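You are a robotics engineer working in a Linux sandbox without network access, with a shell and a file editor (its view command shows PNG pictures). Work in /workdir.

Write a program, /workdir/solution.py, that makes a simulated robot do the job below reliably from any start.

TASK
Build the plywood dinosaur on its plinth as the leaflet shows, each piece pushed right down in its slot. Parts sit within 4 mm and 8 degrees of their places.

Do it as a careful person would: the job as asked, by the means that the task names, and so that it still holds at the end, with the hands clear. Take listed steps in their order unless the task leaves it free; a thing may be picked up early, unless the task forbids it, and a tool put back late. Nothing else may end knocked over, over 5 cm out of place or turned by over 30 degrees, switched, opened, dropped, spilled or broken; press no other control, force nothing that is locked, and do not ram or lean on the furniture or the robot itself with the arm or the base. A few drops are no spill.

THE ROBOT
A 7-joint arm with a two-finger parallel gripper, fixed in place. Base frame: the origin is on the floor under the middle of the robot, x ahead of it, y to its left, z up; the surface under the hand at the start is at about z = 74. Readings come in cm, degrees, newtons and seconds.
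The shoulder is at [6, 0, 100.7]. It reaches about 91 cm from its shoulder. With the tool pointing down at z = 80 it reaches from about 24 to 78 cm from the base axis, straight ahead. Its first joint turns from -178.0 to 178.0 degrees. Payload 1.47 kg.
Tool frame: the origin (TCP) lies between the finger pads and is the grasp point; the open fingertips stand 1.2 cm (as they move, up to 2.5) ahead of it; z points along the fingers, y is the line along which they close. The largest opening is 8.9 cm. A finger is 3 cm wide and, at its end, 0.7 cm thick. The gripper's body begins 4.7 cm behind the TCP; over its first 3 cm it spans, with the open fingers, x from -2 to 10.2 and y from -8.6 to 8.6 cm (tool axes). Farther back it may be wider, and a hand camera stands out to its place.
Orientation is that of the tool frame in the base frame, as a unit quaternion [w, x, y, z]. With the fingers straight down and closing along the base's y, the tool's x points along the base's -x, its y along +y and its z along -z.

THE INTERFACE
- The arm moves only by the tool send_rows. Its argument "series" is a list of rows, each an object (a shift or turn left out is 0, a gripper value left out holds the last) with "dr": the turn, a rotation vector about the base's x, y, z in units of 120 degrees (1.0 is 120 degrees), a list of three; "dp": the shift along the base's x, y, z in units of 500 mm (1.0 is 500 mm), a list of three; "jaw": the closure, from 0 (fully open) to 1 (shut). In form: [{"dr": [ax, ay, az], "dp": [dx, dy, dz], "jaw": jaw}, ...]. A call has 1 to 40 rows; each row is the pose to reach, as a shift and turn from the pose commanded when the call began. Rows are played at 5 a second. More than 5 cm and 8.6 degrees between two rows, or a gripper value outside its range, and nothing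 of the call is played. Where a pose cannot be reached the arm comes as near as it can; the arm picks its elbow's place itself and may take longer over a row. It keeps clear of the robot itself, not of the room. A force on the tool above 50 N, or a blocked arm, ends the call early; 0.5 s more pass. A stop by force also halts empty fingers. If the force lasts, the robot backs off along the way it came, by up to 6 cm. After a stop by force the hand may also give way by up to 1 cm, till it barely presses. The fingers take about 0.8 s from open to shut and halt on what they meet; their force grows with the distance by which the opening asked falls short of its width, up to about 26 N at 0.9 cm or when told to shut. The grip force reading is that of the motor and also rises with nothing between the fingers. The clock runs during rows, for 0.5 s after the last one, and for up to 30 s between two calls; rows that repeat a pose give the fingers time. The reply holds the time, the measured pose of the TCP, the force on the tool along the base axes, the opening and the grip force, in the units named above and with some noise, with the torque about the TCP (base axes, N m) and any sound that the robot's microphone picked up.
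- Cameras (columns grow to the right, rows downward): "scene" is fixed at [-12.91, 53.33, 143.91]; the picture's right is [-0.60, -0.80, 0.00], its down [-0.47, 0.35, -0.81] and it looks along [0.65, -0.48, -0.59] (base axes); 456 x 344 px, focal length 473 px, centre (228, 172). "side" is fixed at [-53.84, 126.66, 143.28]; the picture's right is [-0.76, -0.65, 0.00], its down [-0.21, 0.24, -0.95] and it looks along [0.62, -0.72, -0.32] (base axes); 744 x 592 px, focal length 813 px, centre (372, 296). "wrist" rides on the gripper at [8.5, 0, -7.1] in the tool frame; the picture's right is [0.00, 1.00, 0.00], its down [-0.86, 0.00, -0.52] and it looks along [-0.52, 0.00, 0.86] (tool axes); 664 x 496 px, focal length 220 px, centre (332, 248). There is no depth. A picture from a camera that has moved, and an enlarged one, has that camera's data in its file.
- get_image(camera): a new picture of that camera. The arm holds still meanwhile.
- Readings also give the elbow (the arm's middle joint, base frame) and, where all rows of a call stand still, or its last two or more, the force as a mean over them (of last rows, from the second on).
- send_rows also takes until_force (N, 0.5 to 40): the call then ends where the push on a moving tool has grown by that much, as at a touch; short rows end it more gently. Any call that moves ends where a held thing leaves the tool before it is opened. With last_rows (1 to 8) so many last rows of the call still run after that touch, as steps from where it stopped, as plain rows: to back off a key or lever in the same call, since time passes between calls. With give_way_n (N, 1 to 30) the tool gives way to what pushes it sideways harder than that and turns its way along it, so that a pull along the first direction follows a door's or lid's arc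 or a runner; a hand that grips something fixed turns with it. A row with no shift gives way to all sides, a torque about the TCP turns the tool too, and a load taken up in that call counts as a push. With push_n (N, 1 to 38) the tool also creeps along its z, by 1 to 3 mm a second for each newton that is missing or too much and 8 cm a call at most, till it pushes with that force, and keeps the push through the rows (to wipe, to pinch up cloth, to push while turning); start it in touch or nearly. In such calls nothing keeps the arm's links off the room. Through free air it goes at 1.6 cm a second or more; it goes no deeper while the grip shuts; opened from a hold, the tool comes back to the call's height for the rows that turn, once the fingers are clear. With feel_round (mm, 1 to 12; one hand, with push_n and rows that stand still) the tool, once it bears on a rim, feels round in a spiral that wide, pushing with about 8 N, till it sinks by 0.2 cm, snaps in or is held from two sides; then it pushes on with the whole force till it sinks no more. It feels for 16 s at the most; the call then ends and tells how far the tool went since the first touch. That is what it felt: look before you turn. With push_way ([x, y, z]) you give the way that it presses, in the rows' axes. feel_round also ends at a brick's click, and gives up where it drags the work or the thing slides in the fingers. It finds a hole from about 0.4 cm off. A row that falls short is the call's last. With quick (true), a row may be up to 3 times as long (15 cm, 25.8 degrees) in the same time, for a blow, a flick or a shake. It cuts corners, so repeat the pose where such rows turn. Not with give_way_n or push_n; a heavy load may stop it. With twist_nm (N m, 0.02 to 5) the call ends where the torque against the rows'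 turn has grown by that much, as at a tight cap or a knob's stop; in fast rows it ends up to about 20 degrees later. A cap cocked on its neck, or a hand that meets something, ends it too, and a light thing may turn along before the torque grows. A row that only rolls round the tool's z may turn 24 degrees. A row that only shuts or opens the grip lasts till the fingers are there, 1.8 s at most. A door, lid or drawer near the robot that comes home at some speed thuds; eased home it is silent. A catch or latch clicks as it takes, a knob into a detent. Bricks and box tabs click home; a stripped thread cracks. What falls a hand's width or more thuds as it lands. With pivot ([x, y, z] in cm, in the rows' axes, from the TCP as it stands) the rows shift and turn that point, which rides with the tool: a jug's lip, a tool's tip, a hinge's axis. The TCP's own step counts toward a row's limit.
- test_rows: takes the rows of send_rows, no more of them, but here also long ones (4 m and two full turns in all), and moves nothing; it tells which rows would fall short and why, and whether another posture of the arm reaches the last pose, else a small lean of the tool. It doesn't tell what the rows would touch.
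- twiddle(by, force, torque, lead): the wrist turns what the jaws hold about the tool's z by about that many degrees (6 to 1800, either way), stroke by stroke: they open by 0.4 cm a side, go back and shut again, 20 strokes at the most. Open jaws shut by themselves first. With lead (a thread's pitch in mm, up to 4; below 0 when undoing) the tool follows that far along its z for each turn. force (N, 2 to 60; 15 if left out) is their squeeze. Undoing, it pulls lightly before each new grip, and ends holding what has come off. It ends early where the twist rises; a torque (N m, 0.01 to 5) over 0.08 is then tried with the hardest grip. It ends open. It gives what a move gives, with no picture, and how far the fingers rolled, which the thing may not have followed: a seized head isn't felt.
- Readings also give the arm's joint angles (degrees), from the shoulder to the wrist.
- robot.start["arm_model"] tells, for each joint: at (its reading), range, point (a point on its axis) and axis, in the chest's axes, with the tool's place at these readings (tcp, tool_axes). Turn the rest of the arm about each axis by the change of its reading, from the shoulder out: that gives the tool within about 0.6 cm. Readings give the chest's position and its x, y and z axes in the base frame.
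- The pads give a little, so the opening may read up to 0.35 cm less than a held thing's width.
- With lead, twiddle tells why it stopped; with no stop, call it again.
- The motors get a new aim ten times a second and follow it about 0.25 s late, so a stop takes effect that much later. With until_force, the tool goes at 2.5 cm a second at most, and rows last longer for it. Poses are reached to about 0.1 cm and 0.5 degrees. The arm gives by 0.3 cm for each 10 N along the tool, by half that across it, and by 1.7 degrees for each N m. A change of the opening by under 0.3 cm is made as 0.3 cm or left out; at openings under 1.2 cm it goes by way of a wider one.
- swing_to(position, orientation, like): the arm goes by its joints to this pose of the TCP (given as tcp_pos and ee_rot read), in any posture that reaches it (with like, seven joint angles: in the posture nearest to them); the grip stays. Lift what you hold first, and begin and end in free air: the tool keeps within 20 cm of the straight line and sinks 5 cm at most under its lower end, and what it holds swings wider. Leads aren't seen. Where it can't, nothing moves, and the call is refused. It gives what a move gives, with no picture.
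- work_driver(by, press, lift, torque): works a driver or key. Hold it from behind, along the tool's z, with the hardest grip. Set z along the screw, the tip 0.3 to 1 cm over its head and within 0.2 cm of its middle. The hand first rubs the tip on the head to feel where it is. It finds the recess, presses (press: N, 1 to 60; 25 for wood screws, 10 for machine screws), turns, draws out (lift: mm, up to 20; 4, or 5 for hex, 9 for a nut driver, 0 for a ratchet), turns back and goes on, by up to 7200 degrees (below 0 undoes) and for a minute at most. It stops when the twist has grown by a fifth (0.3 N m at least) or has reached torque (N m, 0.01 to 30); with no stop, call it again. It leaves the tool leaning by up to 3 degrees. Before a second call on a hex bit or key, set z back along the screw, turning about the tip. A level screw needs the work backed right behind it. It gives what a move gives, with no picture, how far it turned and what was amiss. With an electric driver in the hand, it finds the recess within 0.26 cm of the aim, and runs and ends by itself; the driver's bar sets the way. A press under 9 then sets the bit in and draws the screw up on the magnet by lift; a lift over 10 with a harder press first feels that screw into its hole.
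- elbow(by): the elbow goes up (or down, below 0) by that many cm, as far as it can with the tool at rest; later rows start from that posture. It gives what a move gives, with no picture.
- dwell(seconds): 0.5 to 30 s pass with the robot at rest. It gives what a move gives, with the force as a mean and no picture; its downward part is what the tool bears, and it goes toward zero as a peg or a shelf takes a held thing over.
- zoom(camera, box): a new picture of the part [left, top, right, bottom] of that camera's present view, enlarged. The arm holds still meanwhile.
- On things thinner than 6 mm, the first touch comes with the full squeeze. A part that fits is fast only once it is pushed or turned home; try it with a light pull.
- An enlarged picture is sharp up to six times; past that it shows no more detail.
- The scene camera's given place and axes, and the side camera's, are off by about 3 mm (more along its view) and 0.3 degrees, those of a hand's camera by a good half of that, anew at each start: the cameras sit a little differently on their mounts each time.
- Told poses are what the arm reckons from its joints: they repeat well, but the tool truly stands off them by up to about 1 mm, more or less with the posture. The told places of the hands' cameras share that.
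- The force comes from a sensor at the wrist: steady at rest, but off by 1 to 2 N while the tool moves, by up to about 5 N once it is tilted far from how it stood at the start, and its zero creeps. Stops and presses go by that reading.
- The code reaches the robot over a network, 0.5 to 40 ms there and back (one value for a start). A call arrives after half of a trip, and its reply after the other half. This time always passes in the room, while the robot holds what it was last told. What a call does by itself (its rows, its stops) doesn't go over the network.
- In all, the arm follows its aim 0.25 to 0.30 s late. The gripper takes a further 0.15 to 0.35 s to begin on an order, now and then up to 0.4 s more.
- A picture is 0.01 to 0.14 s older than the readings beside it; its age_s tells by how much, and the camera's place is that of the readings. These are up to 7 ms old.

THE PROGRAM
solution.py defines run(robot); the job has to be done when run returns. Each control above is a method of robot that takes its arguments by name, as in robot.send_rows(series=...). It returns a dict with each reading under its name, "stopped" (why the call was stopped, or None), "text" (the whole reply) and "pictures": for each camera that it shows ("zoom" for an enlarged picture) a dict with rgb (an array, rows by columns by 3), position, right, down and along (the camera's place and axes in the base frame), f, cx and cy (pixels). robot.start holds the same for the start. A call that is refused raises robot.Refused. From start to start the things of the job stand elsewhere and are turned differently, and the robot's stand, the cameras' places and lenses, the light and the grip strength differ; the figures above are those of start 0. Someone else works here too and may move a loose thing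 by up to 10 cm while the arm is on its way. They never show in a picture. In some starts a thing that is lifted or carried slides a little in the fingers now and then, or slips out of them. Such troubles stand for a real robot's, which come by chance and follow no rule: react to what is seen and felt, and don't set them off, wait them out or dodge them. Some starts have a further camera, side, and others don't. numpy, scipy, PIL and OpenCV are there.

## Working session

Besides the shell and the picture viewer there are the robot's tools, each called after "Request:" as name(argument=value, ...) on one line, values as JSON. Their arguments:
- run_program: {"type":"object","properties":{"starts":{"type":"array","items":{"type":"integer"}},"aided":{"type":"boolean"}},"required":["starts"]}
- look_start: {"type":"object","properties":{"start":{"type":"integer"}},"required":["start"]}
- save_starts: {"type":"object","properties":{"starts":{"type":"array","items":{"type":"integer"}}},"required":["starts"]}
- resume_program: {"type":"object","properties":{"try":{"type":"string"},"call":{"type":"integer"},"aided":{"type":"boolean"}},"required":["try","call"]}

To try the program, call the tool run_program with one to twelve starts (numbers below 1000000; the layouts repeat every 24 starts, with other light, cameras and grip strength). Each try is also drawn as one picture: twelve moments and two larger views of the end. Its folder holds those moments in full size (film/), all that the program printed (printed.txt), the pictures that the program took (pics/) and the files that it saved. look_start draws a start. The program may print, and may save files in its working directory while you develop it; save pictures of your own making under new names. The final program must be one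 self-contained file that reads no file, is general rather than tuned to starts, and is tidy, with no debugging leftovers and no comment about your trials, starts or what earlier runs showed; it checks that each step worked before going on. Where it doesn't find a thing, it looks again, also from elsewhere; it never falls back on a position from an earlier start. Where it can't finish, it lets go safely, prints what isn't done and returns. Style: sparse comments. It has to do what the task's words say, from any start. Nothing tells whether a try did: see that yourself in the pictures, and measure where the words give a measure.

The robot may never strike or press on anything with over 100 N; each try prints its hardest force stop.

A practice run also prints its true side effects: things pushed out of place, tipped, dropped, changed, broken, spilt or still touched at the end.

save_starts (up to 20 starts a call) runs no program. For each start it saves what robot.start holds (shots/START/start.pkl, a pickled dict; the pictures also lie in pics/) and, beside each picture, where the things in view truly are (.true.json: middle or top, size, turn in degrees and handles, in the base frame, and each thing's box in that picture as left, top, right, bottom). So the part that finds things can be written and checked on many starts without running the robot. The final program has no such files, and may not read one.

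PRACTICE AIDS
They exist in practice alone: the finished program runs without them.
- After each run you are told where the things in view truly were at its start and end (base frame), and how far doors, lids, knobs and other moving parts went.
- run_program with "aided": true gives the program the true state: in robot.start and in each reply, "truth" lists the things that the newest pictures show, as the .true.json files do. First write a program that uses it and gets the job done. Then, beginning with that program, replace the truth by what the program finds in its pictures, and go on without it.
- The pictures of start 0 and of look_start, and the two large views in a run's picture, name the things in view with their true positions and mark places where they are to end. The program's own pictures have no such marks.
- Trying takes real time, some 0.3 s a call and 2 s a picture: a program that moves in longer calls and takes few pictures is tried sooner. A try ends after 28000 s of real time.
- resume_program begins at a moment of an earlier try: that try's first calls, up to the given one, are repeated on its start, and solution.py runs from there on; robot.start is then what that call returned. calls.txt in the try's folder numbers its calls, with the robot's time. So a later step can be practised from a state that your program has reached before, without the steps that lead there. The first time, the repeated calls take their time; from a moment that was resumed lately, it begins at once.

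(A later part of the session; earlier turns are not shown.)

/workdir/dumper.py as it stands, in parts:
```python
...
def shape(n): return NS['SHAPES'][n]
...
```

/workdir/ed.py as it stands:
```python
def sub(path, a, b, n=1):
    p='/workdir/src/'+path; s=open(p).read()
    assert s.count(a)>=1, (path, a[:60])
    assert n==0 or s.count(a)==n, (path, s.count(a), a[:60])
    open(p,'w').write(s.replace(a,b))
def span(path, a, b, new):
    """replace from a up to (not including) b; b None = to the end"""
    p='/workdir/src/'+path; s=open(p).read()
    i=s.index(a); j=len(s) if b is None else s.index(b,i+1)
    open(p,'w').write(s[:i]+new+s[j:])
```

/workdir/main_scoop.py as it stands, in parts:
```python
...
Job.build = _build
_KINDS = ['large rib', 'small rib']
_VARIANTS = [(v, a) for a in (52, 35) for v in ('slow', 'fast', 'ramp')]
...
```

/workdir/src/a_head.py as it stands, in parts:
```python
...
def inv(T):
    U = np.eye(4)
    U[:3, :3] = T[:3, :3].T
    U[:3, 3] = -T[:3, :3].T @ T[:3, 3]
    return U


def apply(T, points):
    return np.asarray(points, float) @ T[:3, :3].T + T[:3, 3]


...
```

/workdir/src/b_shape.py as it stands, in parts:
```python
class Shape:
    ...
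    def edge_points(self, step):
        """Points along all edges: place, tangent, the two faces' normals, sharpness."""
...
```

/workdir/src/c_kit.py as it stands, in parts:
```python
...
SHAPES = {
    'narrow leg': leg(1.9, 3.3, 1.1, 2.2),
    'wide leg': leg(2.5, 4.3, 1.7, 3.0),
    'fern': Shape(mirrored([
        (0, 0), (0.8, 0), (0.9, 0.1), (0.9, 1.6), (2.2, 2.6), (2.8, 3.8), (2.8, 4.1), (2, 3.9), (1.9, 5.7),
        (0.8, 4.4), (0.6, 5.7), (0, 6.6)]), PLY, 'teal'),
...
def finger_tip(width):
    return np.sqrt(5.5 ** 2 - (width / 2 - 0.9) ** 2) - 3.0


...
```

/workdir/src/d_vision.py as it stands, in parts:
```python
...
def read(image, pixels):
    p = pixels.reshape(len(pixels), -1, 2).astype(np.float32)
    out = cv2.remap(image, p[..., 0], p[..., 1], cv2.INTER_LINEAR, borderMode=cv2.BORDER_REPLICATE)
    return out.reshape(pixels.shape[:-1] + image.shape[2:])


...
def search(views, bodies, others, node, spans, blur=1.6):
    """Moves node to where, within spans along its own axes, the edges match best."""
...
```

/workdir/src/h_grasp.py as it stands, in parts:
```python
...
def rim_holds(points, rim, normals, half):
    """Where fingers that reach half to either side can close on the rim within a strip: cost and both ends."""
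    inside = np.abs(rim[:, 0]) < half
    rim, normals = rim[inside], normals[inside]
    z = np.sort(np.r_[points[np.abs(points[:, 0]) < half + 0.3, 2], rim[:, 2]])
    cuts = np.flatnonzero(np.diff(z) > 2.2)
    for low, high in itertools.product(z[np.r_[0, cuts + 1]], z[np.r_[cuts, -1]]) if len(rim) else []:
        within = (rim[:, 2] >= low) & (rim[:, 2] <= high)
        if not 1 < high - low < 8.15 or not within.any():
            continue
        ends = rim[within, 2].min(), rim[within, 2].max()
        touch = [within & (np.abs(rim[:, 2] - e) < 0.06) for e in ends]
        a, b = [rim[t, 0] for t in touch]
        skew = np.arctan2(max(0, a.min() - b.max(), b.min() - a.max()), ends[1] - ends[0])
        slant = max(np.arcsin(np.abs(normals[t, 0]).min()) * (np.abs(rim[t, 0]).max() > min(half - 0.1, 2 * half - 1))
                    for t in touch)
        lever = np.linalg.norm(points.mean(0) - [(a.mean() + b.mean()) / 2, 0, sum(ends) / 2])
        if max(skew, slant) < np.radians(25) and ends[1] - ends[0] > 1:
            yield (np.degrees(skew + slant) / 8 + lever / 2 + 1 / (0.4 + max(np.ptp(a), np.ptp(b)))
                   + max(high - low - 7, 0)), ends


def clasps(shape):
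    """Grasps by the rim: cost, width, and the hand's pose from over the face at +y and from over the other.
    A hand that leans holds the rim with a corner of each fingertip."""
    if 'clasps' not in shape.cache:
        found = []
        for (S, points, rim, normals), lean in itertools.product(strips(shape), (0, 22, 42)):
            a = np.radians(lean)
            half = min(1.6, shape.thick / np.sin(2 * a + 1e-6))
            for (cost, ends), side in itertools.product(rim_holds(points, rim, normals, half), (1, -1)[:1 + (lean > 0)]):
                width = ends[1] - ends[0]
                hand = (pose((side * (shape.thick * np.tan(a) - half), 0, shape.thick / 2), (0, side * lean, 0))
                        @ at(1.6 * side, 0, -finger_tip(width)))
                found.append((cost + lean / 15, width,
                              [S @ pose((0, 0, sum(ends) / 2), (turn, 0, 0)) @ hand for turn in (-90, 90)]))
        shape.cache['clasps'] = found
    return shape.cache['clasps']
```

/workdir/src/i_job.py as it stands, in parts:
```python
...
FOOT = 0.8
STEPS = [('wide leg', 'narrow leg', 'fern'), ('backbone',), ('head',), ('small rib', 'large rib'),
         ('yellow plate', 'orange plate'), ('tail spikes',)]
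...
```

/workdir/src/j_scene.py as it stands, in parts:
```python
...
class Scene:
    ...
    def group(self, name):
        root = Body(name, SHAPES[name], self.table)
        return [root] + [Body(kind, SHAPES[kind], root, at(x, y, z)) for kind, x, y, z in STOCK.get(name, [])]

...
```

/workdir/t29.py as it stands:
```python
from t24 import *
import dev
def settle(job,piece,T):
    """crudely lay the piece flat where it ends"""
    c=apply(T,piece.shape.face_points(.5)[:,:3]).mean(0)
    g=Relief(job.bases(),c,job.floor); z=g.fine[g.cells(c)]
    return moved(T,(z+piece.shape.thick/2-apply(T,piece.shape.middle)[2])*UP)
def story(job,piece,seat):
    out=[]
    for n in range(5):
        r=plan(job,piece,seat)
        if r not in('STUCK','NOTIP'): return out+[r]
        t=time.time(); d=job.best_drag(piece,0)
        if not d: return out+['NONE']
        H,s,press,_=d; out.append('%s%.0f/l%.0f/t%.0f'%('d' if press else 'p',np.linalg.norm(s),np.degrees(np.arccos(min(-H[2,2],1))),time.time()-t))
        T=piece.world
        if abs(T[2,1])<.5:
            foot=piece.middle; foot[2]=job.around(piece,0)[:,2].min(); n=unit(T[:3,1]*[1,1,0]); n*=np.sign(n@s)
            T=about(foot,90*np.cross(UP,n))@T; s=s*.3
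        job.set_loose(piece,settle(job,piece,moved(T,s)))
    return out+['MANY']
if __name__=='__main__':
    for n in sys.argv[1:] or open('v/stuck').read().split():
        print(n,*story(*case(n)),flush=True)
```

```bash
cd /workdir && cat > t40.py <<'E'
import glob,re,os,numpy as np
rows=[]
for d in sorted(glob.glob('runs/03[3-9]*')+glob.glob('runs/04*')):
    L=open(d+'/log.txt',errors='ignore').read().split('\n')
    for i,l in enumerate(L):
        if ' CLASP ' not in l: continue
        name=re.search(r'CLASP ([a-z ]+) \d',l).group(1); v=[float(x) for x in re.findall(r'-?\d+\.\d*',l)]
        w=v[0]; lean=np.hypot(*v[-3:-1]); got=None; res='?'; deep=None
        for m in L[i+1:i+40]:
            if 'deep' in m and deep is None: deep=float(m.split()[-1])
            g=re.search(r'play 1 \{\} 0 off.* w (\S+)',m)
            if g and got is None: got=float(g.group(1))
            if 'SLIPPED' in m: res='slip';break
            if 'set down' in m: res='OK';break
            if 'FOUND' in m: res='fail';break
        rows.append((name,round(w,1),round(lean),deep,got,res,os.path.basename(d),l.split()[0],np.round(v[1:7],1)))
for r in sorted(rows,key=lambda r:r[:3]):
    if 'plate' in r[0] or r[5]!='OK': print(r[0][:6],*r[1:3],'%.2f'%r[3] if r[3] is not None else None,*r[4:6],r[6].replace('_start','_'),r[7],r[8][[0,2,3,5]])
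print(len(rows),sum(r[5]=='OK' for r in rows))
E
python3 t40.py; grep -n "plate" src/c_kit.py
```

```text
backbo 8.0 0 0.01 7.88 ? 037_194 210 [-3.9  4.   0.   1. ]
fern 2.0 23 0.23 0.0 fail 033_193 151 [-0.4 -0.4 -0.9  0.3]
fern 5.5 22 0.02 4.75 slip 043_194 121 [0.  3.7 1.  0.2]
fern 6.6 22 0.06 1.68 slip 037_192 174 [-0.1  3.3 -0.  -1. ]
large  4.6 0 -0.03 4.64 slip 038_148 385 [0.  6.1 0.  1. ]
large  4.6 0 None None fail 038_149 418 [0.  6.1 0.  1. ]
large  4.6 0 0.09 4.6 fail 040_148 735 [0.  6.1 0.  1. ]
large  4.6 38 0.21 4.29 slip 038_148 412 [-1.5  5.9 -0.3  0.9]
large  4.6 40 0.27 0.0 fail 038_148 442 [2.5 5.  0.8 0.6]
orange 2.5 31 0.27 0.0 fail 045_177 450 [-0. -1.  1. -0.]
orange 4.0 20 -0.20 0.0 slip 038_175 739 [ 0.8  3.9  0.9 -0.5]
orange 4.0 22 -0.13 0.0 fail 038_175 749 [ 0.8  3.9  0.9 -0.5]
orange 4.0 22 0.04 0.0 slip 038_177 304 [0.3 1.6 0.9 0.3]
orange 4.0 22 0.00 0.6 fail 038_177 313 [0.3 1.6 0.9 0.3]
orange 4.0 22 -0.02 4.0 OK 041_177 530 [ 0.4  1.2 -0.9 -0.3]
orange 4.1 0 -0.03 4.08 OK 033_177 403 [ 0.1  2.6 -0.9  0.3]
orange 4.1 0 -0.03 4.09 OK 033_179 330 [ 0.1  2.1 -0.9 -0.3]
orange 4.1 0 0.04 4.09 OK 036_217 314 [ 0.1  2.1 -0.9 -0.3]
orange 4.1 0 -0.00 4.08 OK 043_177 438 [-0.1  2.6  0.9  0.3]
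orange 4.1 0 0.02 4.09 OK 043_179 360 [ 0.1  2.1 -0.9 -0.3]
orange 4.1 0 -0.08 4.08 OK 045_170 698 [-0.1  2.1 -0.9  0.3]
orange 4.1 0 -0.04 4.08 OK 045_170 767 [ 0.2  3.  -0.9  0.3]
orange 4.1 0 -0.03 4.08 OK 045_177 550 [-0.1  2.1 -0.9  0.3]
orange 4.2 0 0.05 0.0 fail 033_176 322 [-0.   4.1  1.  -0. ]
orange 4.2 0 -0.07 4.12 OK 033_178 457 [ 0.6  3.4 -0.9  0.5]
orange 4.2 0 -0.08 4.79 slip 038_178 394 [ 0.   1.1 -1.  -0. ]
orange 4.2 0 -0.01 4.16 OK 046_177 82 [-0.   2.6 -1.  -0.2]
orange 4.8 22 -0.03 0.0 fail 033_178 437 [0.6 1.7 0.6 0.8]
orange 5.6 0 -0.02 5.6 OK 033_177 445 [0.5 2.8 0.  1. ]
orange 5.6 0 -0.20 5.6 OK 038_175 649 [-0.   2.8  0.   1. ]
orange 5.6 0 -0.08 5.6 slip 038_178 367 [-0.   2.8  0.  -1. ]
orange 5.6 0 -0.24 5.6 OK 043_175 327 [-0.   2.8  0.  -1. ]
orange 5.6 0 -0.05 5.61 OK 045_168 911 [-0.   2.8  0.  -1. ]
tail s 3.6 42 0.09 3.6 ? 041_177 639 [-0.5  1.8  0.   1. ]
tail s 7.4 22 -0.02 None fail 045_177 778 [ 1.   3.1 -0.5 -0.9]
yellow 2.9 42 0.06 0.0 fail 045_168 446 [ 0.7  4.   0.9 -0.3]
yellow 2.9 42 0.06 0.0 fail 045_168 578 [ 0.7  4.   0.9 -0.3]
yellow 2.9 42 0.01 0.0 fail 045_168 753 [-0.7  4.   0.9  0.3]
yellow 3.0 42 -0.04 0.0 fail 045_168 351 [ 0.9  3.9  0.9 -0.5]
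yellow 3.0 42 -0.05 2.52 slip 045_177 336 [-0.1  1.1 -1.   0.2]
yellow 3.1 22 -0.01 0.0 fail 045_171 258 [ 0.5  3.5  0.9 -0.3]
yellow 3.1 22 -0.02 0.0 fail 047_168 41 [-0.7  3.5 -0.9 -0.5]
yellow 3.2 22 -0.01 0.0 fail 045_168 513 [ 0.3  3.6 -1.   0.2]
yellow 3.3 42 0.08 0.0 fail 047_168 122 [ 0.3  3.6  1.  -0.2]
yellow 3.4 0 0.07 3.41 OK 036_217 437 [-0.1  1.6 -1.   0.2]
yellow 3.4 0 -2.38 None fail 038_175 235 [ 0.   2.1 -1.  -0.2]
yellow 3.4 0 -2.51 None fail 038_175 263 [-0.   2.1  1.  -0.2]
yellow 3.4 0 -1.73 None fail 038_175 363 [ 0.   2.6  1.  -0.2]
yellow 3.4 0 -1.16 None fail 038_175 417 [ 0.   2.6  1.  -0.2]
yellow 3.4 0 -0.20 3.4 OK 038_175 523 [-0.1  1.6  1.  -0.2]
yellow 3.4 0 0.00 3.4 OK 038_176 267 [-0.   2.1  1.  -0.2]
yellow 3.4 0 -0.02 3.4 OK 045_171 359 [ 0.   2.6 -1.   0.2]
yellow 3.4 0 -0.08 3.41 OK 047_168 209 [-0.   2.6  1.   0.2]
yellow 3.4 1 -1.94 None fail 038_175 281 [ 0.   2.6 -1.   0.2]
yellow 3.4 1 -1.80 None fail 038_175 327 [ 0.   2.1 -1.  -0.2]
yellow 3.4 1 -1.90 None fail 038_175 345 [ 0.   2.1 -1.  -0.2]
yellow 3.4 1 -1.67 None fail 038_175 399 [-0.1  1.6 -1.   0.2]
yellow 3.4 1 -0.90 None fail 038_175 435 [-0.   2.6 -1.  -0.2]
yellow 3.4 1 -0.21 3.4 OK 038_175 471 [ 0.1  1.6 -1.  -0.2]
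yellow 3.4 2 -0.98 None fail 038_175 381 [-0.1  3.1  1.   0.2]
yellow 3.4 22 0.02 3.41 slip 041_177 225 [ 0.   2.1 -1.  -0.2]
yellow 3.4 22 -0.01 0.0 fail 045_168 555 [-0.   2.6  1.   0.2]
yellow 3.4 22 -0.05 0.0 fail 045_171 238 [ 0.   2.6 -1.   0.2]
yellow 3.4 22 -0.02 2.97 slip 047_168 93 [-0.2  2.6  0.9  0.3]
yellow 3.4 42 0.06 3.19 slip 045_168 391 [ 0.1  3.1  1.  -0.2]
yellow 3.4 42 0.03 3.19 slip 045_168 486 [ 0.1  3.1  1.  -0.2]
yellow 3.4 42 0.02 3.17 OK 045_168 819 [ 0.5  2.9  0.9 -0.5]
yellow 3.5 22 -0.06 3.19 slip 047_168 64 [-0.   2.1  0.9  0.3]
yellow 3.6 0 -0.02 3.35 OK 045_177 206 [-0.5  0.6 -0.9  0.3]
yellow 3.6 42 0.07 3.37 OK 045_171 278 [-0.3  2.5 -0.9 -0.5]
yellow 4.0 0 -0.00 3.45 OK 041_177 288 [ 0.5  2.3 -0.8  0.6]
yellow 4.5 0 -0.09 4.48 OK 033_178 228 [-1.   2.2  0.  -1. ]
yellow 4.5 0 None None fail 038_175 225 [-0.5  2.2  0.   1. ]
yellow 4.5 0 0.05 4.49 OK 038_176 215 [-0.5  2.2  0.   1. ]
yellow 4.5 0 -0.07 4.48 OK 038_178 229 [ 0.5  2.2 -0.  -1. ]
yellow 4.5 0 -0.02 4.48 slip 038_178 533 [-0.   2.2  0.   1. ]
yellow 4.5 0 0.07 4.52 OK 045_169 253 [-0.4  1.7 -0.5  0.9]
yellow 4.5 0 0.05 4.49 OK 045_169 349 [0.5 2.2 0.  1. ]
yellow 4.5 1 None None fail 038_175 215 [-0.   2.2  0.   1. ]
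yellow 4.5 1 None None fail 038_175 299 [-1.   2.2  0.   1. ]
yellow 4.5 1 -2.62 None fail 038_175 453 [-0.   2.2  0.   1. ]
yellow 4.5 2 None None fail 038_175 253 [-1.   2.2  0.   1. ]
yellow 4.5 5 -0.07 4.48 OK 038_178 561 [-0.   2.2  0.  -1. ]
yellow 4.5 20 0.26 4.48 OK 043_179 225 [-0.   2.2 -0.  -1. ]
yellow 4.5 22 0.05 4.49 OK 045_177 362 [ 0.   2.2 -0.  -1. ]
yellow 4.6 0 -0.05 4.64 OK 043_177 221 [-0.5  1.9 -0.3  0.9]
yellow 4.6 1 -2.33 None fail 038_175 309 [ 1.   2.4 -0.3  0.9]
yellow 4.6 22 0.02 0.0 fail 043_177 291 [-1.   2.4  0.3  0.9]
yellow 4.6 22 0.01 0.0 fail 047_168 20 [ 1.   2.4  0.3 -0.9]
175 120
55:    'yellow plate': Shape(mirrored(notch(1) + [
57:    'orange plate': Shape(mirrored(notch(1) + [
65:    'plate rack': block(20.5, 20, 1.8, 'rack'),
75:    'plate rack': [('yellow plate', -7.5, -8.25, 0.9), ('orange plate', 0, -8.25, 0.9),
76:                   ('yellow plate', 7.5, -8.25, 0.9), ('orange plate', -7.5, -2.75, 0.9),
77:                   ('yellow plate', 0, -2.75, 0.9), ('orange plate', 7.5, -2.75, 0.9),
78:                   ('yellow plate', -7.5, 2.75, 0.9), ('orange plate', 0, 2.75, 0.9),
```

```bash
cd /workdir && sed -n 55,60p src/c_kit.py; cat > t41.py <<'E'
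from dev import *
import io,contextlib
with contextlib.redirect_stdout(io.StringIO()): exec(open('t40.py').read().replace('np.round(v[1:7],1)','np.array(v[1:7])'))
out=[]
for name,w,lean,deep,got,res,run,call,g in rows:
    if deep is None or deep<-.4 or res=='?': continue
    sh=SHAPES[name]
    C=[(np.abs(G[:3,3]-g[:3]).sum()+np.abs(G[:3,1]-g[3:]).sum()+abs(wd-w)*.3,c,wd,G) for c,wd,both in clasps(sh) for G in both]
    e,c,wd,G=min(C,key=lambda x:x[0])
    a=np.degrees(np.arccos(min(abs(G[1,2]),1)))
    if a<5 or e>.1: continue
    rim=sh.edge_points(0.05); rim=rim[rim[:,10]>.5]
    top=rim[:,:3].copy(); top[:,1]=-np.sign(G[1,2])*(sh.thick/2-0.25)
    p=apply(inv(G),top); n=rim[:,6:9]@G[:3,:3]
    ins=(np.abs(p[:,0])<1.5)&(p[:,2]<finger_tip(wd))&(np.abs(p[:,1])<wd/2+.3)
    f=[]
    for s in (1,-1):
        y=s*p[:,1]; k=ins&(y>0)
        if not k.any(): f+=[None];continue
        t=k&(y>y[k].max()-.04); sl=np.degrees(np.arcsin(np.hypot(n[t,0],n[t,2]).clip(0,1)))*np.sign(n[t,0])
        f.append('gap%.2f n%d sl%.0f..%.0f'%(wd/2-y[k].max(),t.sum(),sl.min(),sl.max()))
    print(name[:8],w,'%.0f'%a,res,got,'c%.1f'%c,*f,run[:3]+run[9:],call,sep=' | ')
E
python3 t41.py | sort -t'|' -k4,4 -k1,1
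```

```text
    'yellow plate': Shape(mirrored(notch(1) + [
        (1.2, 0), (1.7, 2.2), (1.7, 2.5), (1.25, 3.25), (0.4, 4.3), (0, 4.5)]), PLY, 'yellow'),
    'orange plate': Shape(mirrored(notch(1) + [
        (1.2, 0), (2.1, 2.2), (2.1, 2.5), (1.6, 3.95), (0.4, 5.4), (0, 5.6)]), PLY, 'orange'),
    'tail spikes': Shape(mirrored(notch(1) + [
        (1.2, 0), (2.7, 6.05), (2.7, 6.4), (2.4, 6.3), (0.8, 3.7), (0, 3.5)]), PLY, 'red'),
fern | 1.8 | 22 | OK | 1.81 | c3.2 | gap0.00 n14 sl-45..-0 | gap0.00 n14 sl-45..0 | 033192 | 147
fern | 5.0 | 22 | OK | 4.97 | c2.6 | gap0.02 n14 sl2..2 | gap-0.01 n2 sl-90..47 | 037193 | 205
fern | 6.6 | 22 | OK | 6.59 | c2.0 | gap0.00 n14 sl-0..-0 | gap-0.01 n2 sl-56..56 | 037192 | 183
head | 3.4 | 22 | OK | 3.36 | c2.1 | gap-0.00 n6 sl-8..20 | gap0.00 n52 sl0..0 | 038150 | 121
head | 6.7 | 22 | OK | 6.67 | c2.2 | gap0.00 n24 sl-34..30 | gap0.00 n12 sl-34..31 | 033150 | 127
head | 6.7 | 42 | OK | 6.67 | c3.6 | gap0.00 n24 sl-34..30 | gap0.00 n12 sl-34..31 | 038150 | 142
head | 6.7 | 42 | OK | 6.67 | c3.6 | gap0.00 n24 sl-34..30 | gap0.00 n12 sl-34..31 | 043148 | 141
head | 6.7 | 42 | OK | 6.67 | c3.6 | gap0.00 n24 sl-34..30 | gap0.00 n12 sl-34..31 | 045194 | 397
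head | 6.7 | 42 | OK | 6.68 | c3.6 | gap0.00 n24 sl-34..30 | gap0.00 n12 sl-34..31 | 037192 | 399
head | 6.7 | 42 | OK | 6.7 | c3.6 | gap0.00 n12 sl-34..31 | gap0.00 n24 sl-34..30 | 043149 | 136
head | 6.7 | 42 | OK | 6.7 | c3.6 | gap0.00 n24 sl-34..30 | gap0.00 n12 sl-34..31 | 038149 | 133
large ri | 4.5 | 22 | OK | 4.48 | c3.2 | gap-0.00 n4 sl-5..40 | gap0.00 n15 sl1..1 | 038149 | 253
large ri | 4.5 | 22 | OK | 4.48 | c3.2 | gap0.00 n15 sl1..1 | gap-0.00 n4 sl-5..40 | 045170 | 201
narrow l | 1.8 | 22 | OK | 1.73 | c4.8 | gap0.03 n15 sl-2..-2 | gap0.04 n4 sl-9..-9 | 037193 | 132
orange p | 4.0 | 22 | OK | 4.0 | c2.9 | gap0.01 n14 sl2..2 | gap0.03 n2 sl20..20 | 041177 | 530
small ri | 7.9 | 42 | OK | 7.84 | c5.3 | gap0.03 n8 sl5..5 | gap0.00 n9 sl-0..-0 | 043149 | 399
tail spi | 5.4 | 22 | OK | 5.41 | c4.2 | gap0.00 n10 sl-72..14 | gap0.00 n10 sl-72..14 | 038176 | 518
tail spi | 6.7 | 22 | OK | 6.75 | c3.8 | gap-0.00 n3 sl-38..70 | gap-0.01 n4 sl-25..20 | 033178 | 616
yellow p | 3.4 | 42 | OK | 3.17 | c5.9 | gap0.09 n3 sl-17..-17 | gap0.00 n8 sl-9..-1 | 045168 | 819
yellow p | 3.6 | 42 | OK | 3.37 | c5.8 | gap0.09 n3 sl-17..-17 | gap0.00 n9 sl-1..-1 | 045171 | 278
yellow p | 4.5 | 22 | OK | 4.49 | c2.1 | gap0.00 n4 sl-0..45 | gap-0.01 n4 sl-27..27 | 045177 | 362
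fern | 2.0 | 42 | fail | 0.0 | c8.3 | gap0.10 n2 sl-20..-20 | gap0.03 n1 sl-25..-25 | 033193 | 151
large ri | 4.6 | 22 | fail | 0.0 | c3.7 | gap-0.00 n3 sl-20..9 | gap0.22 n1 sl-50..-50 | 038148 | 442
orange p | 2.5 | 42 | fail | 0.0 | c8.9 | None | None | 045177 | 450
orange p | 4.0 | 22 | fail | 0.0 | c4.4 | gap0.50 n1 sl49..49 | gap0.10 n4 sl10..10 | 038175 | 749
orange p | 4.0 | 22 | fail | 0.6 | c2.7 | gap0.01 n3 sl1..20 | gap0.02 n14 sl2..2 | 038177 | 313
orange p | 4.8 | 22 | fail | 0.0 | c5.2 | gap0.04 n2 sl-31..-31 | gap-0.01 n3 sl-40..28 | 033178 | 437
tail spi | 7.4 | 22 | fail | None | c4.1 | gap-0.01 n3 sl-30..46 | gap-0.01 n2 sl-60..48 | 045177 | 778
yellow p | 2.9 | 42 | fail | 0.0 | c7.6 | gap0.09 n3 sl-19..-19 | gap0.28 n1 sl-51..-51 | 045168 | 753
yellow p | 2.9 | 42 | fail | 0.0 | c7.6 | gap0.28 n1 sl-51..-51 | gap0.09 n3 sl-19..-19 | 045168 | 446
yellow p | 2.9 | 42 | fail | 0.0 | c7.6 | gap0.28 n1 sl-51..-51 | gap0.09 n3 sl-19..-19 | 045168 | 578
yellow p | 3.0 | 42 | fail | 0.0 | c6.8 | gap0.15 n1 sl-30..-30 | gap0.04 n5 sl-9..-9 | 045168 | 351
yellow p | 3.1 | 22 | fail | 0.0 | c5.3 | gap0.32 n1 sl-61..-61 | gap0.09 n5 sl-9..-9 | 047168 | 41
yellow p | 3.1 | 22 | fail | 0.0 | c5.9 | gap0.47 n1 sl-51..-51 | gap0.20 n3 sl-19..-19 | 045171 | 258
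yellow p | 3.2 | 22 | fail | 0.0 | c6.5 | gap0.30 n2 sl29..29 | gap0.48 n1 sl41..41 | 045168 | 513
yellow p | 3.3 | 42 | fail | 0.0 | c7.3 | gap0.04 n2 sl-41..-10 | gap0.10 n2 sl-21..-21 | 047168 | 122
yellow p | 3.4 | 22 | fail | 0.0 | c2.6 | gap0.05 n2 sl-21..-21 | gap-0.00 n7 sl-10..3 | 045171 | 238
yellow p | 3.4 | 22 | fail | 0.0 | c2.6 | gap0.05 n2 sl21..21 | gap-0.00 n7 sl-3..10 | 045168 | 555
yellow p | 4.6 | 22 | fail | 0.0 | c2.9 | gap-0.00 n2 sl-7..47 | gap0.54 n1 sl57..57 | 043177 | 291
yellow p | 4.6 | 22 | fail | 0.0 | c2.9 | gap0.54 n1 sl-57..-57 | gap-0.00 n2 sl-47..7 | 047168 | 20
fern | 5.5 | 22 | slip | 4.75 | c4.8 | gap-0.00 n3 sl-86..10 | gap-0.00 n3 sl-10..17 | 043194 | 121
fern | 6.6 | 22 | slip | 1.68 | c2.0 | gap0.00 n14 sl-0..-0 | gap-0.01 n2 sl-56..56 | 037192 | 174
large ri | 4.6 | 22 | slip | 4.29 | c3.6 | gap-0.00 n7 sl-21..61 | gap-0.00 n3 sl-20..25 | 038148 | 412
orange p | 4.0 | 22 | slip | 0.0 | c2.7 | gap0.01 n3 sl1..20 | gap0.02 n14 sl2..2 | 038177 | 304
orange p | 4.0 | 22 | slip | 0.0 | c4.4 | gap0.50 n1 sl49..49 | gap0.10 n4 sl10..10 | 038175 | 739
yellow p | 3.0 | 42 | slip | 2.52 | c7.0 | gap0.15 n2 sl-23..-23 | gap0.02 n9 sl-3..-3 | 045177 | 336
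yellow p | 3.4 | 22 | slip | 2.97 | c4.1 | gap0.08 n4 sl11..11 | gap0.07 n6 sl7..7 | 047168 | 93
yellow p | 3.4 | 22 | slip | 3.41 | c2.4 | gap-0.00 n15 sl-10..3 | gap-0.00 n6 sl-21..10 | 041177 | 225
yellow p | 3.4 | 42 | slip | 3.19 | c5.0 | gap-0.00 n8 sl-10..3 | gap0.02 n2 sl-21..-21 | 045168 | 391
yellow p | 3.4 | 42 | slip | 3.19 | c5.0 | gap-0.00 n8 sl-10..3 | gap0.02 n2 sl-21..-21 | 045168 | 486
yellow p | 3.5 | 22 | slip | 3.19 | c3.8 | gap-0.00 n5 sl-20..11 | gap0.08 n6 sl7..7 | 047168 | 64
```

```bash
cd /workdir && cp v/plans.pk v/plans_old.pk; cat > e1.py <<'E'
from ed import *
sub('h_grasp.py','''        slant = max(np.arcsin(np.abs(normals[t, 0]).min()) * (np.abs(rim[t, 0]).max() > min(half - 0.1, 2 * half - 1))
                    for t in touch)
''','''        slant = max(np.arcsin(np.abs(normals[t, 0]).min()) * (np.abs(rim[t, 0]).max() > half - 0.1) for t in touch)
''')
sub('h_grasp.py','if max(skew, slant) < np.radians(25) and','if max(skew, slant) < np.radians(8 + 10 * half) and')
sub('h_grasp.py','''            a = np.radians(lean)
            half = min(1.6, shape.thick / np.sin(2 * a + 1e-6))
''','''            a, bite = np.radians(lean), shape.thick - 0.28
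            half = min(1.6, bite / np.sin(2 * a + 1e-6))
''')
sub('h_grasp.py','(side * (shape.thick * np.tan(a) - half), 0, shape.thick / 2)','(side * (bite * np.tan(a) - half), 0, shape.thick / 2)')
E
python3 e1.py; ls v/cases | wc -l; cat > t42.py <<'E'
from t24 import *
import collections
for n in ('yellow plate','orange plate','tail spikes','fern','small rib','large rib','head','wide leg'):
    print(n,sorted(collections.Counter((round(w,1),round(np.degrees(np.arccos(min(abs(b[0][1,2]),1))))) for c,w,b in clasps(SHAPES[n])).items(),key=lambda x:x[0][::-1]).__repr__().replace(' ','')[:600]) if 'plate' in n else print(n,collections.Counter(round(np.degrees(np.arccos(min(abs(b[0][1,2]),1)))) for c,w,b in clasps(SHAPES[n])))
E
python3 t42.py; N=$(ls v/cases | sed 's/.pk//'); (timeout 540 python3 t24.py $(echo "$N" | awk 'NR%2') > v/p1.txt &  timeout 540 python3 t24.py $(echo "$N" | awk 'NR%2==0') > v/p2.txt; wait); cat v/p1.txt v/p2.txt | sort; cat v/stuck | tr '\n' ' '
```

```text
258
yellow plate [((np.float64(2.9),0),6),((np.float64(3.0),0),8),((np.float64(3.2),0),14),((np.float64(3.3),0),4),((np.float64(3.4),0),54),((np.float64(3.5),0),8),((np.float64(3.6),0),20),((np.float64(3.7),0),24),((np.float64(3.9),0),8),((np.float64(4.0),0),16),((np.float64(4.1),0),4),((np.float64(4.2),0),4),((np.float64(4.3),0),16),((np.float64(4.4),0),4),((np.float64(4.5),0),26),((np.float64(4.6),0),48),((np.float64(3.2),22),8),((np.float64(3.3),22),16),((np.float64(3.4),22),32),((np.float64(3.5),22),8),((np.float64(3.8),22),8),((np.float64(3.9),22),8),((np.float64(4.1),22),8),((np.float64(4.6),22),16),((np
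orange plate [((np.float64(3.4),0),2),((np.float64(3.5),0),2),((np.float64(3.8),0),4),((np.float64(3.9),0),4),((np.float64(4.0),0),12),((np.float64(4.1),0),44),((np.float64(4.2),0),56),((np.float64(4.3),0),16),((np.float64(4.4),0),12),((np.float64(4.5),0),8),((np.float64(4.7),0),20),((np.float64(4.9),0),4),((np.float64(5.0),0),4),((np.float64(5.1),0),16),((np.float64(5.3),0),4),((np.float64(5.4),0),4),((np.float64(5.5),0),12),((np.float64(5.6),0),10),((np.float64(5.7),0),48),((np.float64(4.0),22),24),((np.float64(4.1),22),40),((np.float64(4.2),22),56),((np.float64(4.9),22),8),((np.float64(5.7),22),8),((np.
tail spikes Counter({0: 262, 22: 72, 42: 40})
fern Counter({0: 326, 22: 144, 42: 136})
small rib Counter({0: 258, 22: 212, 42: 164})
large rib Counter({22: 152, 42: 136, 0: 114})
head Counter({22: 464, 42: 456, 0: 232})
wide leg Counter({22: 176, 42: 136, 0: 122})
033_149_022_1 head BRING t2
033_149_025_2 head STAND t1
033_149_032_3 head STAND t1
033_149_042_4 head STAND t1
033_149_044_5 head STAND t1
033_150_024_1 head STAND t1
033_150_027_2 head STAND t1
033_175_061_2 orange plate TIP t1
033_176_063_3 orange plate STUCK t3
033_177_046_1 yellow plate TIP t1
033_177_053_2 yellow plate STUCK t2
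033_178_080_4 orange plate STUCK t3
033_179_071_3 orange plate STUCK t2
033_193_021_3 narrow leg TIP t9
033_193_026_5 fern STUCK t3
033_194_030_3 head TIP t0
033_195_011_2 narrow leg BRING t11
037_192_047_7 head TIP t0
037_192_049_8 head TIP t0
037_192_051_9 head BRING t1
037_192_053_10 head BRING t1
037_192_055_11 head STAND t1
038_148_060_8 large rib TIP t0
038_149_023_1 head BRING t1
038_149_025_2 head STAND t1
038_150_024_1 head BRING t2
038_150_026_2 head STAND t1
038_175_117_6 orange plate STUCK t2
038_175_120_7 orange plate STUCK t2
038_176_071_5 orange plate STUCK t3
038_177_043_1 yellow plate STUCK t2
038_177_050_2 yellow plate STUCK t2
038_177_064_4 orange plate STUCK t2
038_178_079_5 orange plate STUCK t2
041_177_043_1 yellow plate STUCK t2
041_177_090_8 orange plate STUCK t2
043_148_023_1 head BRING t1
043_148_025_2 head STAND t1
043_149_023_1 head BRING t1
043_149_025_2 head STAND t1
043_175_045_1 yellow plate STUCK t2
043_175_081_5 orange plate STUCK t3
043_177_043_1 yellow plate STUCK t2
043_177_056_4 yellow plate STUCK t2
043_177_058_5 yellow plate STUCK t2
043_177_103_8 tail spikes STUCK t2
043_194_016_1 fern STUCK t3
129 51 51
129 57 46
old16 tail spikes TIP t1
old31 orange plate TIP t0
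old42 head BRING t1
old52 small rib TIP t0
old55 orange plate STUCK t2
old60 wide leg BRING t9
033_176_063_3 033_177_046_1 033_177_053_2 033_179_071_3 033_193_026_5 038_175_120_7 038_176_071_5 038_177_043_1 038_177_050_2 038_177_064_4 old54 old55 043_175_045_1 043_175_081_5 043_177_056_4 043_177_058_5 043_177_103_8 
```

```bash
cd /workdir && timeout 550 python3 t29.py 033_178_080_4 038_175_117_6 038_178_079_5 041_177_043_1 041_177_090_8 043_177_043_1 043_194_016_1 038_177_043_1 038_177_050_2 038_177_064_4 043_177_056_4 043_177_058_5 043_177_103_8; grep -a "DRAG\|dragged\|FOUND\|drags" runs/048_start171/log.txt | cut -c1-160
```

```text
033_178_080_4 p8/l38/t1 C3
038_175_117_6 p8/l27/t1 d4/l15/t1 C4
038_178_079_5 NONE
041_177_043_1 p8/l0/t1 C5
041_177_090_8 p4/l38/t1 C4
043_177_043_1 p4/l27/t1 p8/l15/t1 C4
043_194_016_1 NONE
038_177_043_1 p8/l15/t1 C6
038_177_050_2 d4/l48/t1 p4/l38/t1 p2/l27/t1 d8/l48/t1 C6
038_177_064_4 d8/l15/t1 C4
043_177_056_4 d8/l15/t1 NONE
043_177_058_5 d4/l27/t1 d4/l27/t1 p2/l38/t1 C7
043_177_103_8 d2/l58/t1 C15
    1 drags 115 15 (7.701656899836191, 0.8728953601199707) 
    1 DRAG tail spikes [  61.46   60.53   79.44 -100.53    0.    -48.      0.  ] [-6.13 -5.14  0.  ] False 
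    6   dragged [-1.22 -1.04  0.01] 
   16   FOUND 0.59 [37.39 48.4  75.32] [ 0.53 -0.1   0.84] [001]
   16 drags 244 15 (7.20756755625502, 0.6591314744706667) 
   16 DRAG tail spikes [ 55.73  60.66  78.85 -80.66   0.   -58.     0.  ] [4.   6.93 0.  ] False 
   21   dragged [ 4.02  6.96 -0.05] 
   31   FOUND 0.54 [38.47 48.47 75.12] [ 0.38 -0.25  0.89] [002]
   31 drags 73 14 (8.809090467433675, 0.2899943055480736) 
   31 DRAG tail spikes [ 53.12  57.23  77.6  -57.23   0.   -58.     0.  ] [0.35 1.97 0.  ] False 
   36   dragged [ 0.3   2.03 -0.06] 
   46   FOUND 0.53 [38.98 48.91 75.09] [-0.35  0.26 -0.9 ] [003]
   46 drags 52 11 (8.686538001703584, 0.30994167537742223) 
   46 DRAG tail spikes [ 53.77  57.33  77.57 -57.33   0.   -58.     0.  ] [0.35 1.97 0.  ] False 
   53   dragged [ 0.32  1.97 -0.02] 
   63   FOUND 0.51 [39.21 49.2  75.14] [-0.33  0.26 -0.91] [004]
   63 drags 40 9 (9.085007634136772, 0.30345866387018505) 
   63 DRAG tail spikes [ 53.82  56.97  77.57 -36.97   0.   -58.     0.  ] [0.35 1.97 0.  ] False 
   70   dragged [0.29 1.89 0.04] 
   83   FOUND 0.57 [39.6  49.69 75.1 ] [ 0.35 -0.27  0.9 ] [005]
   83 drags 40 12 None 
```

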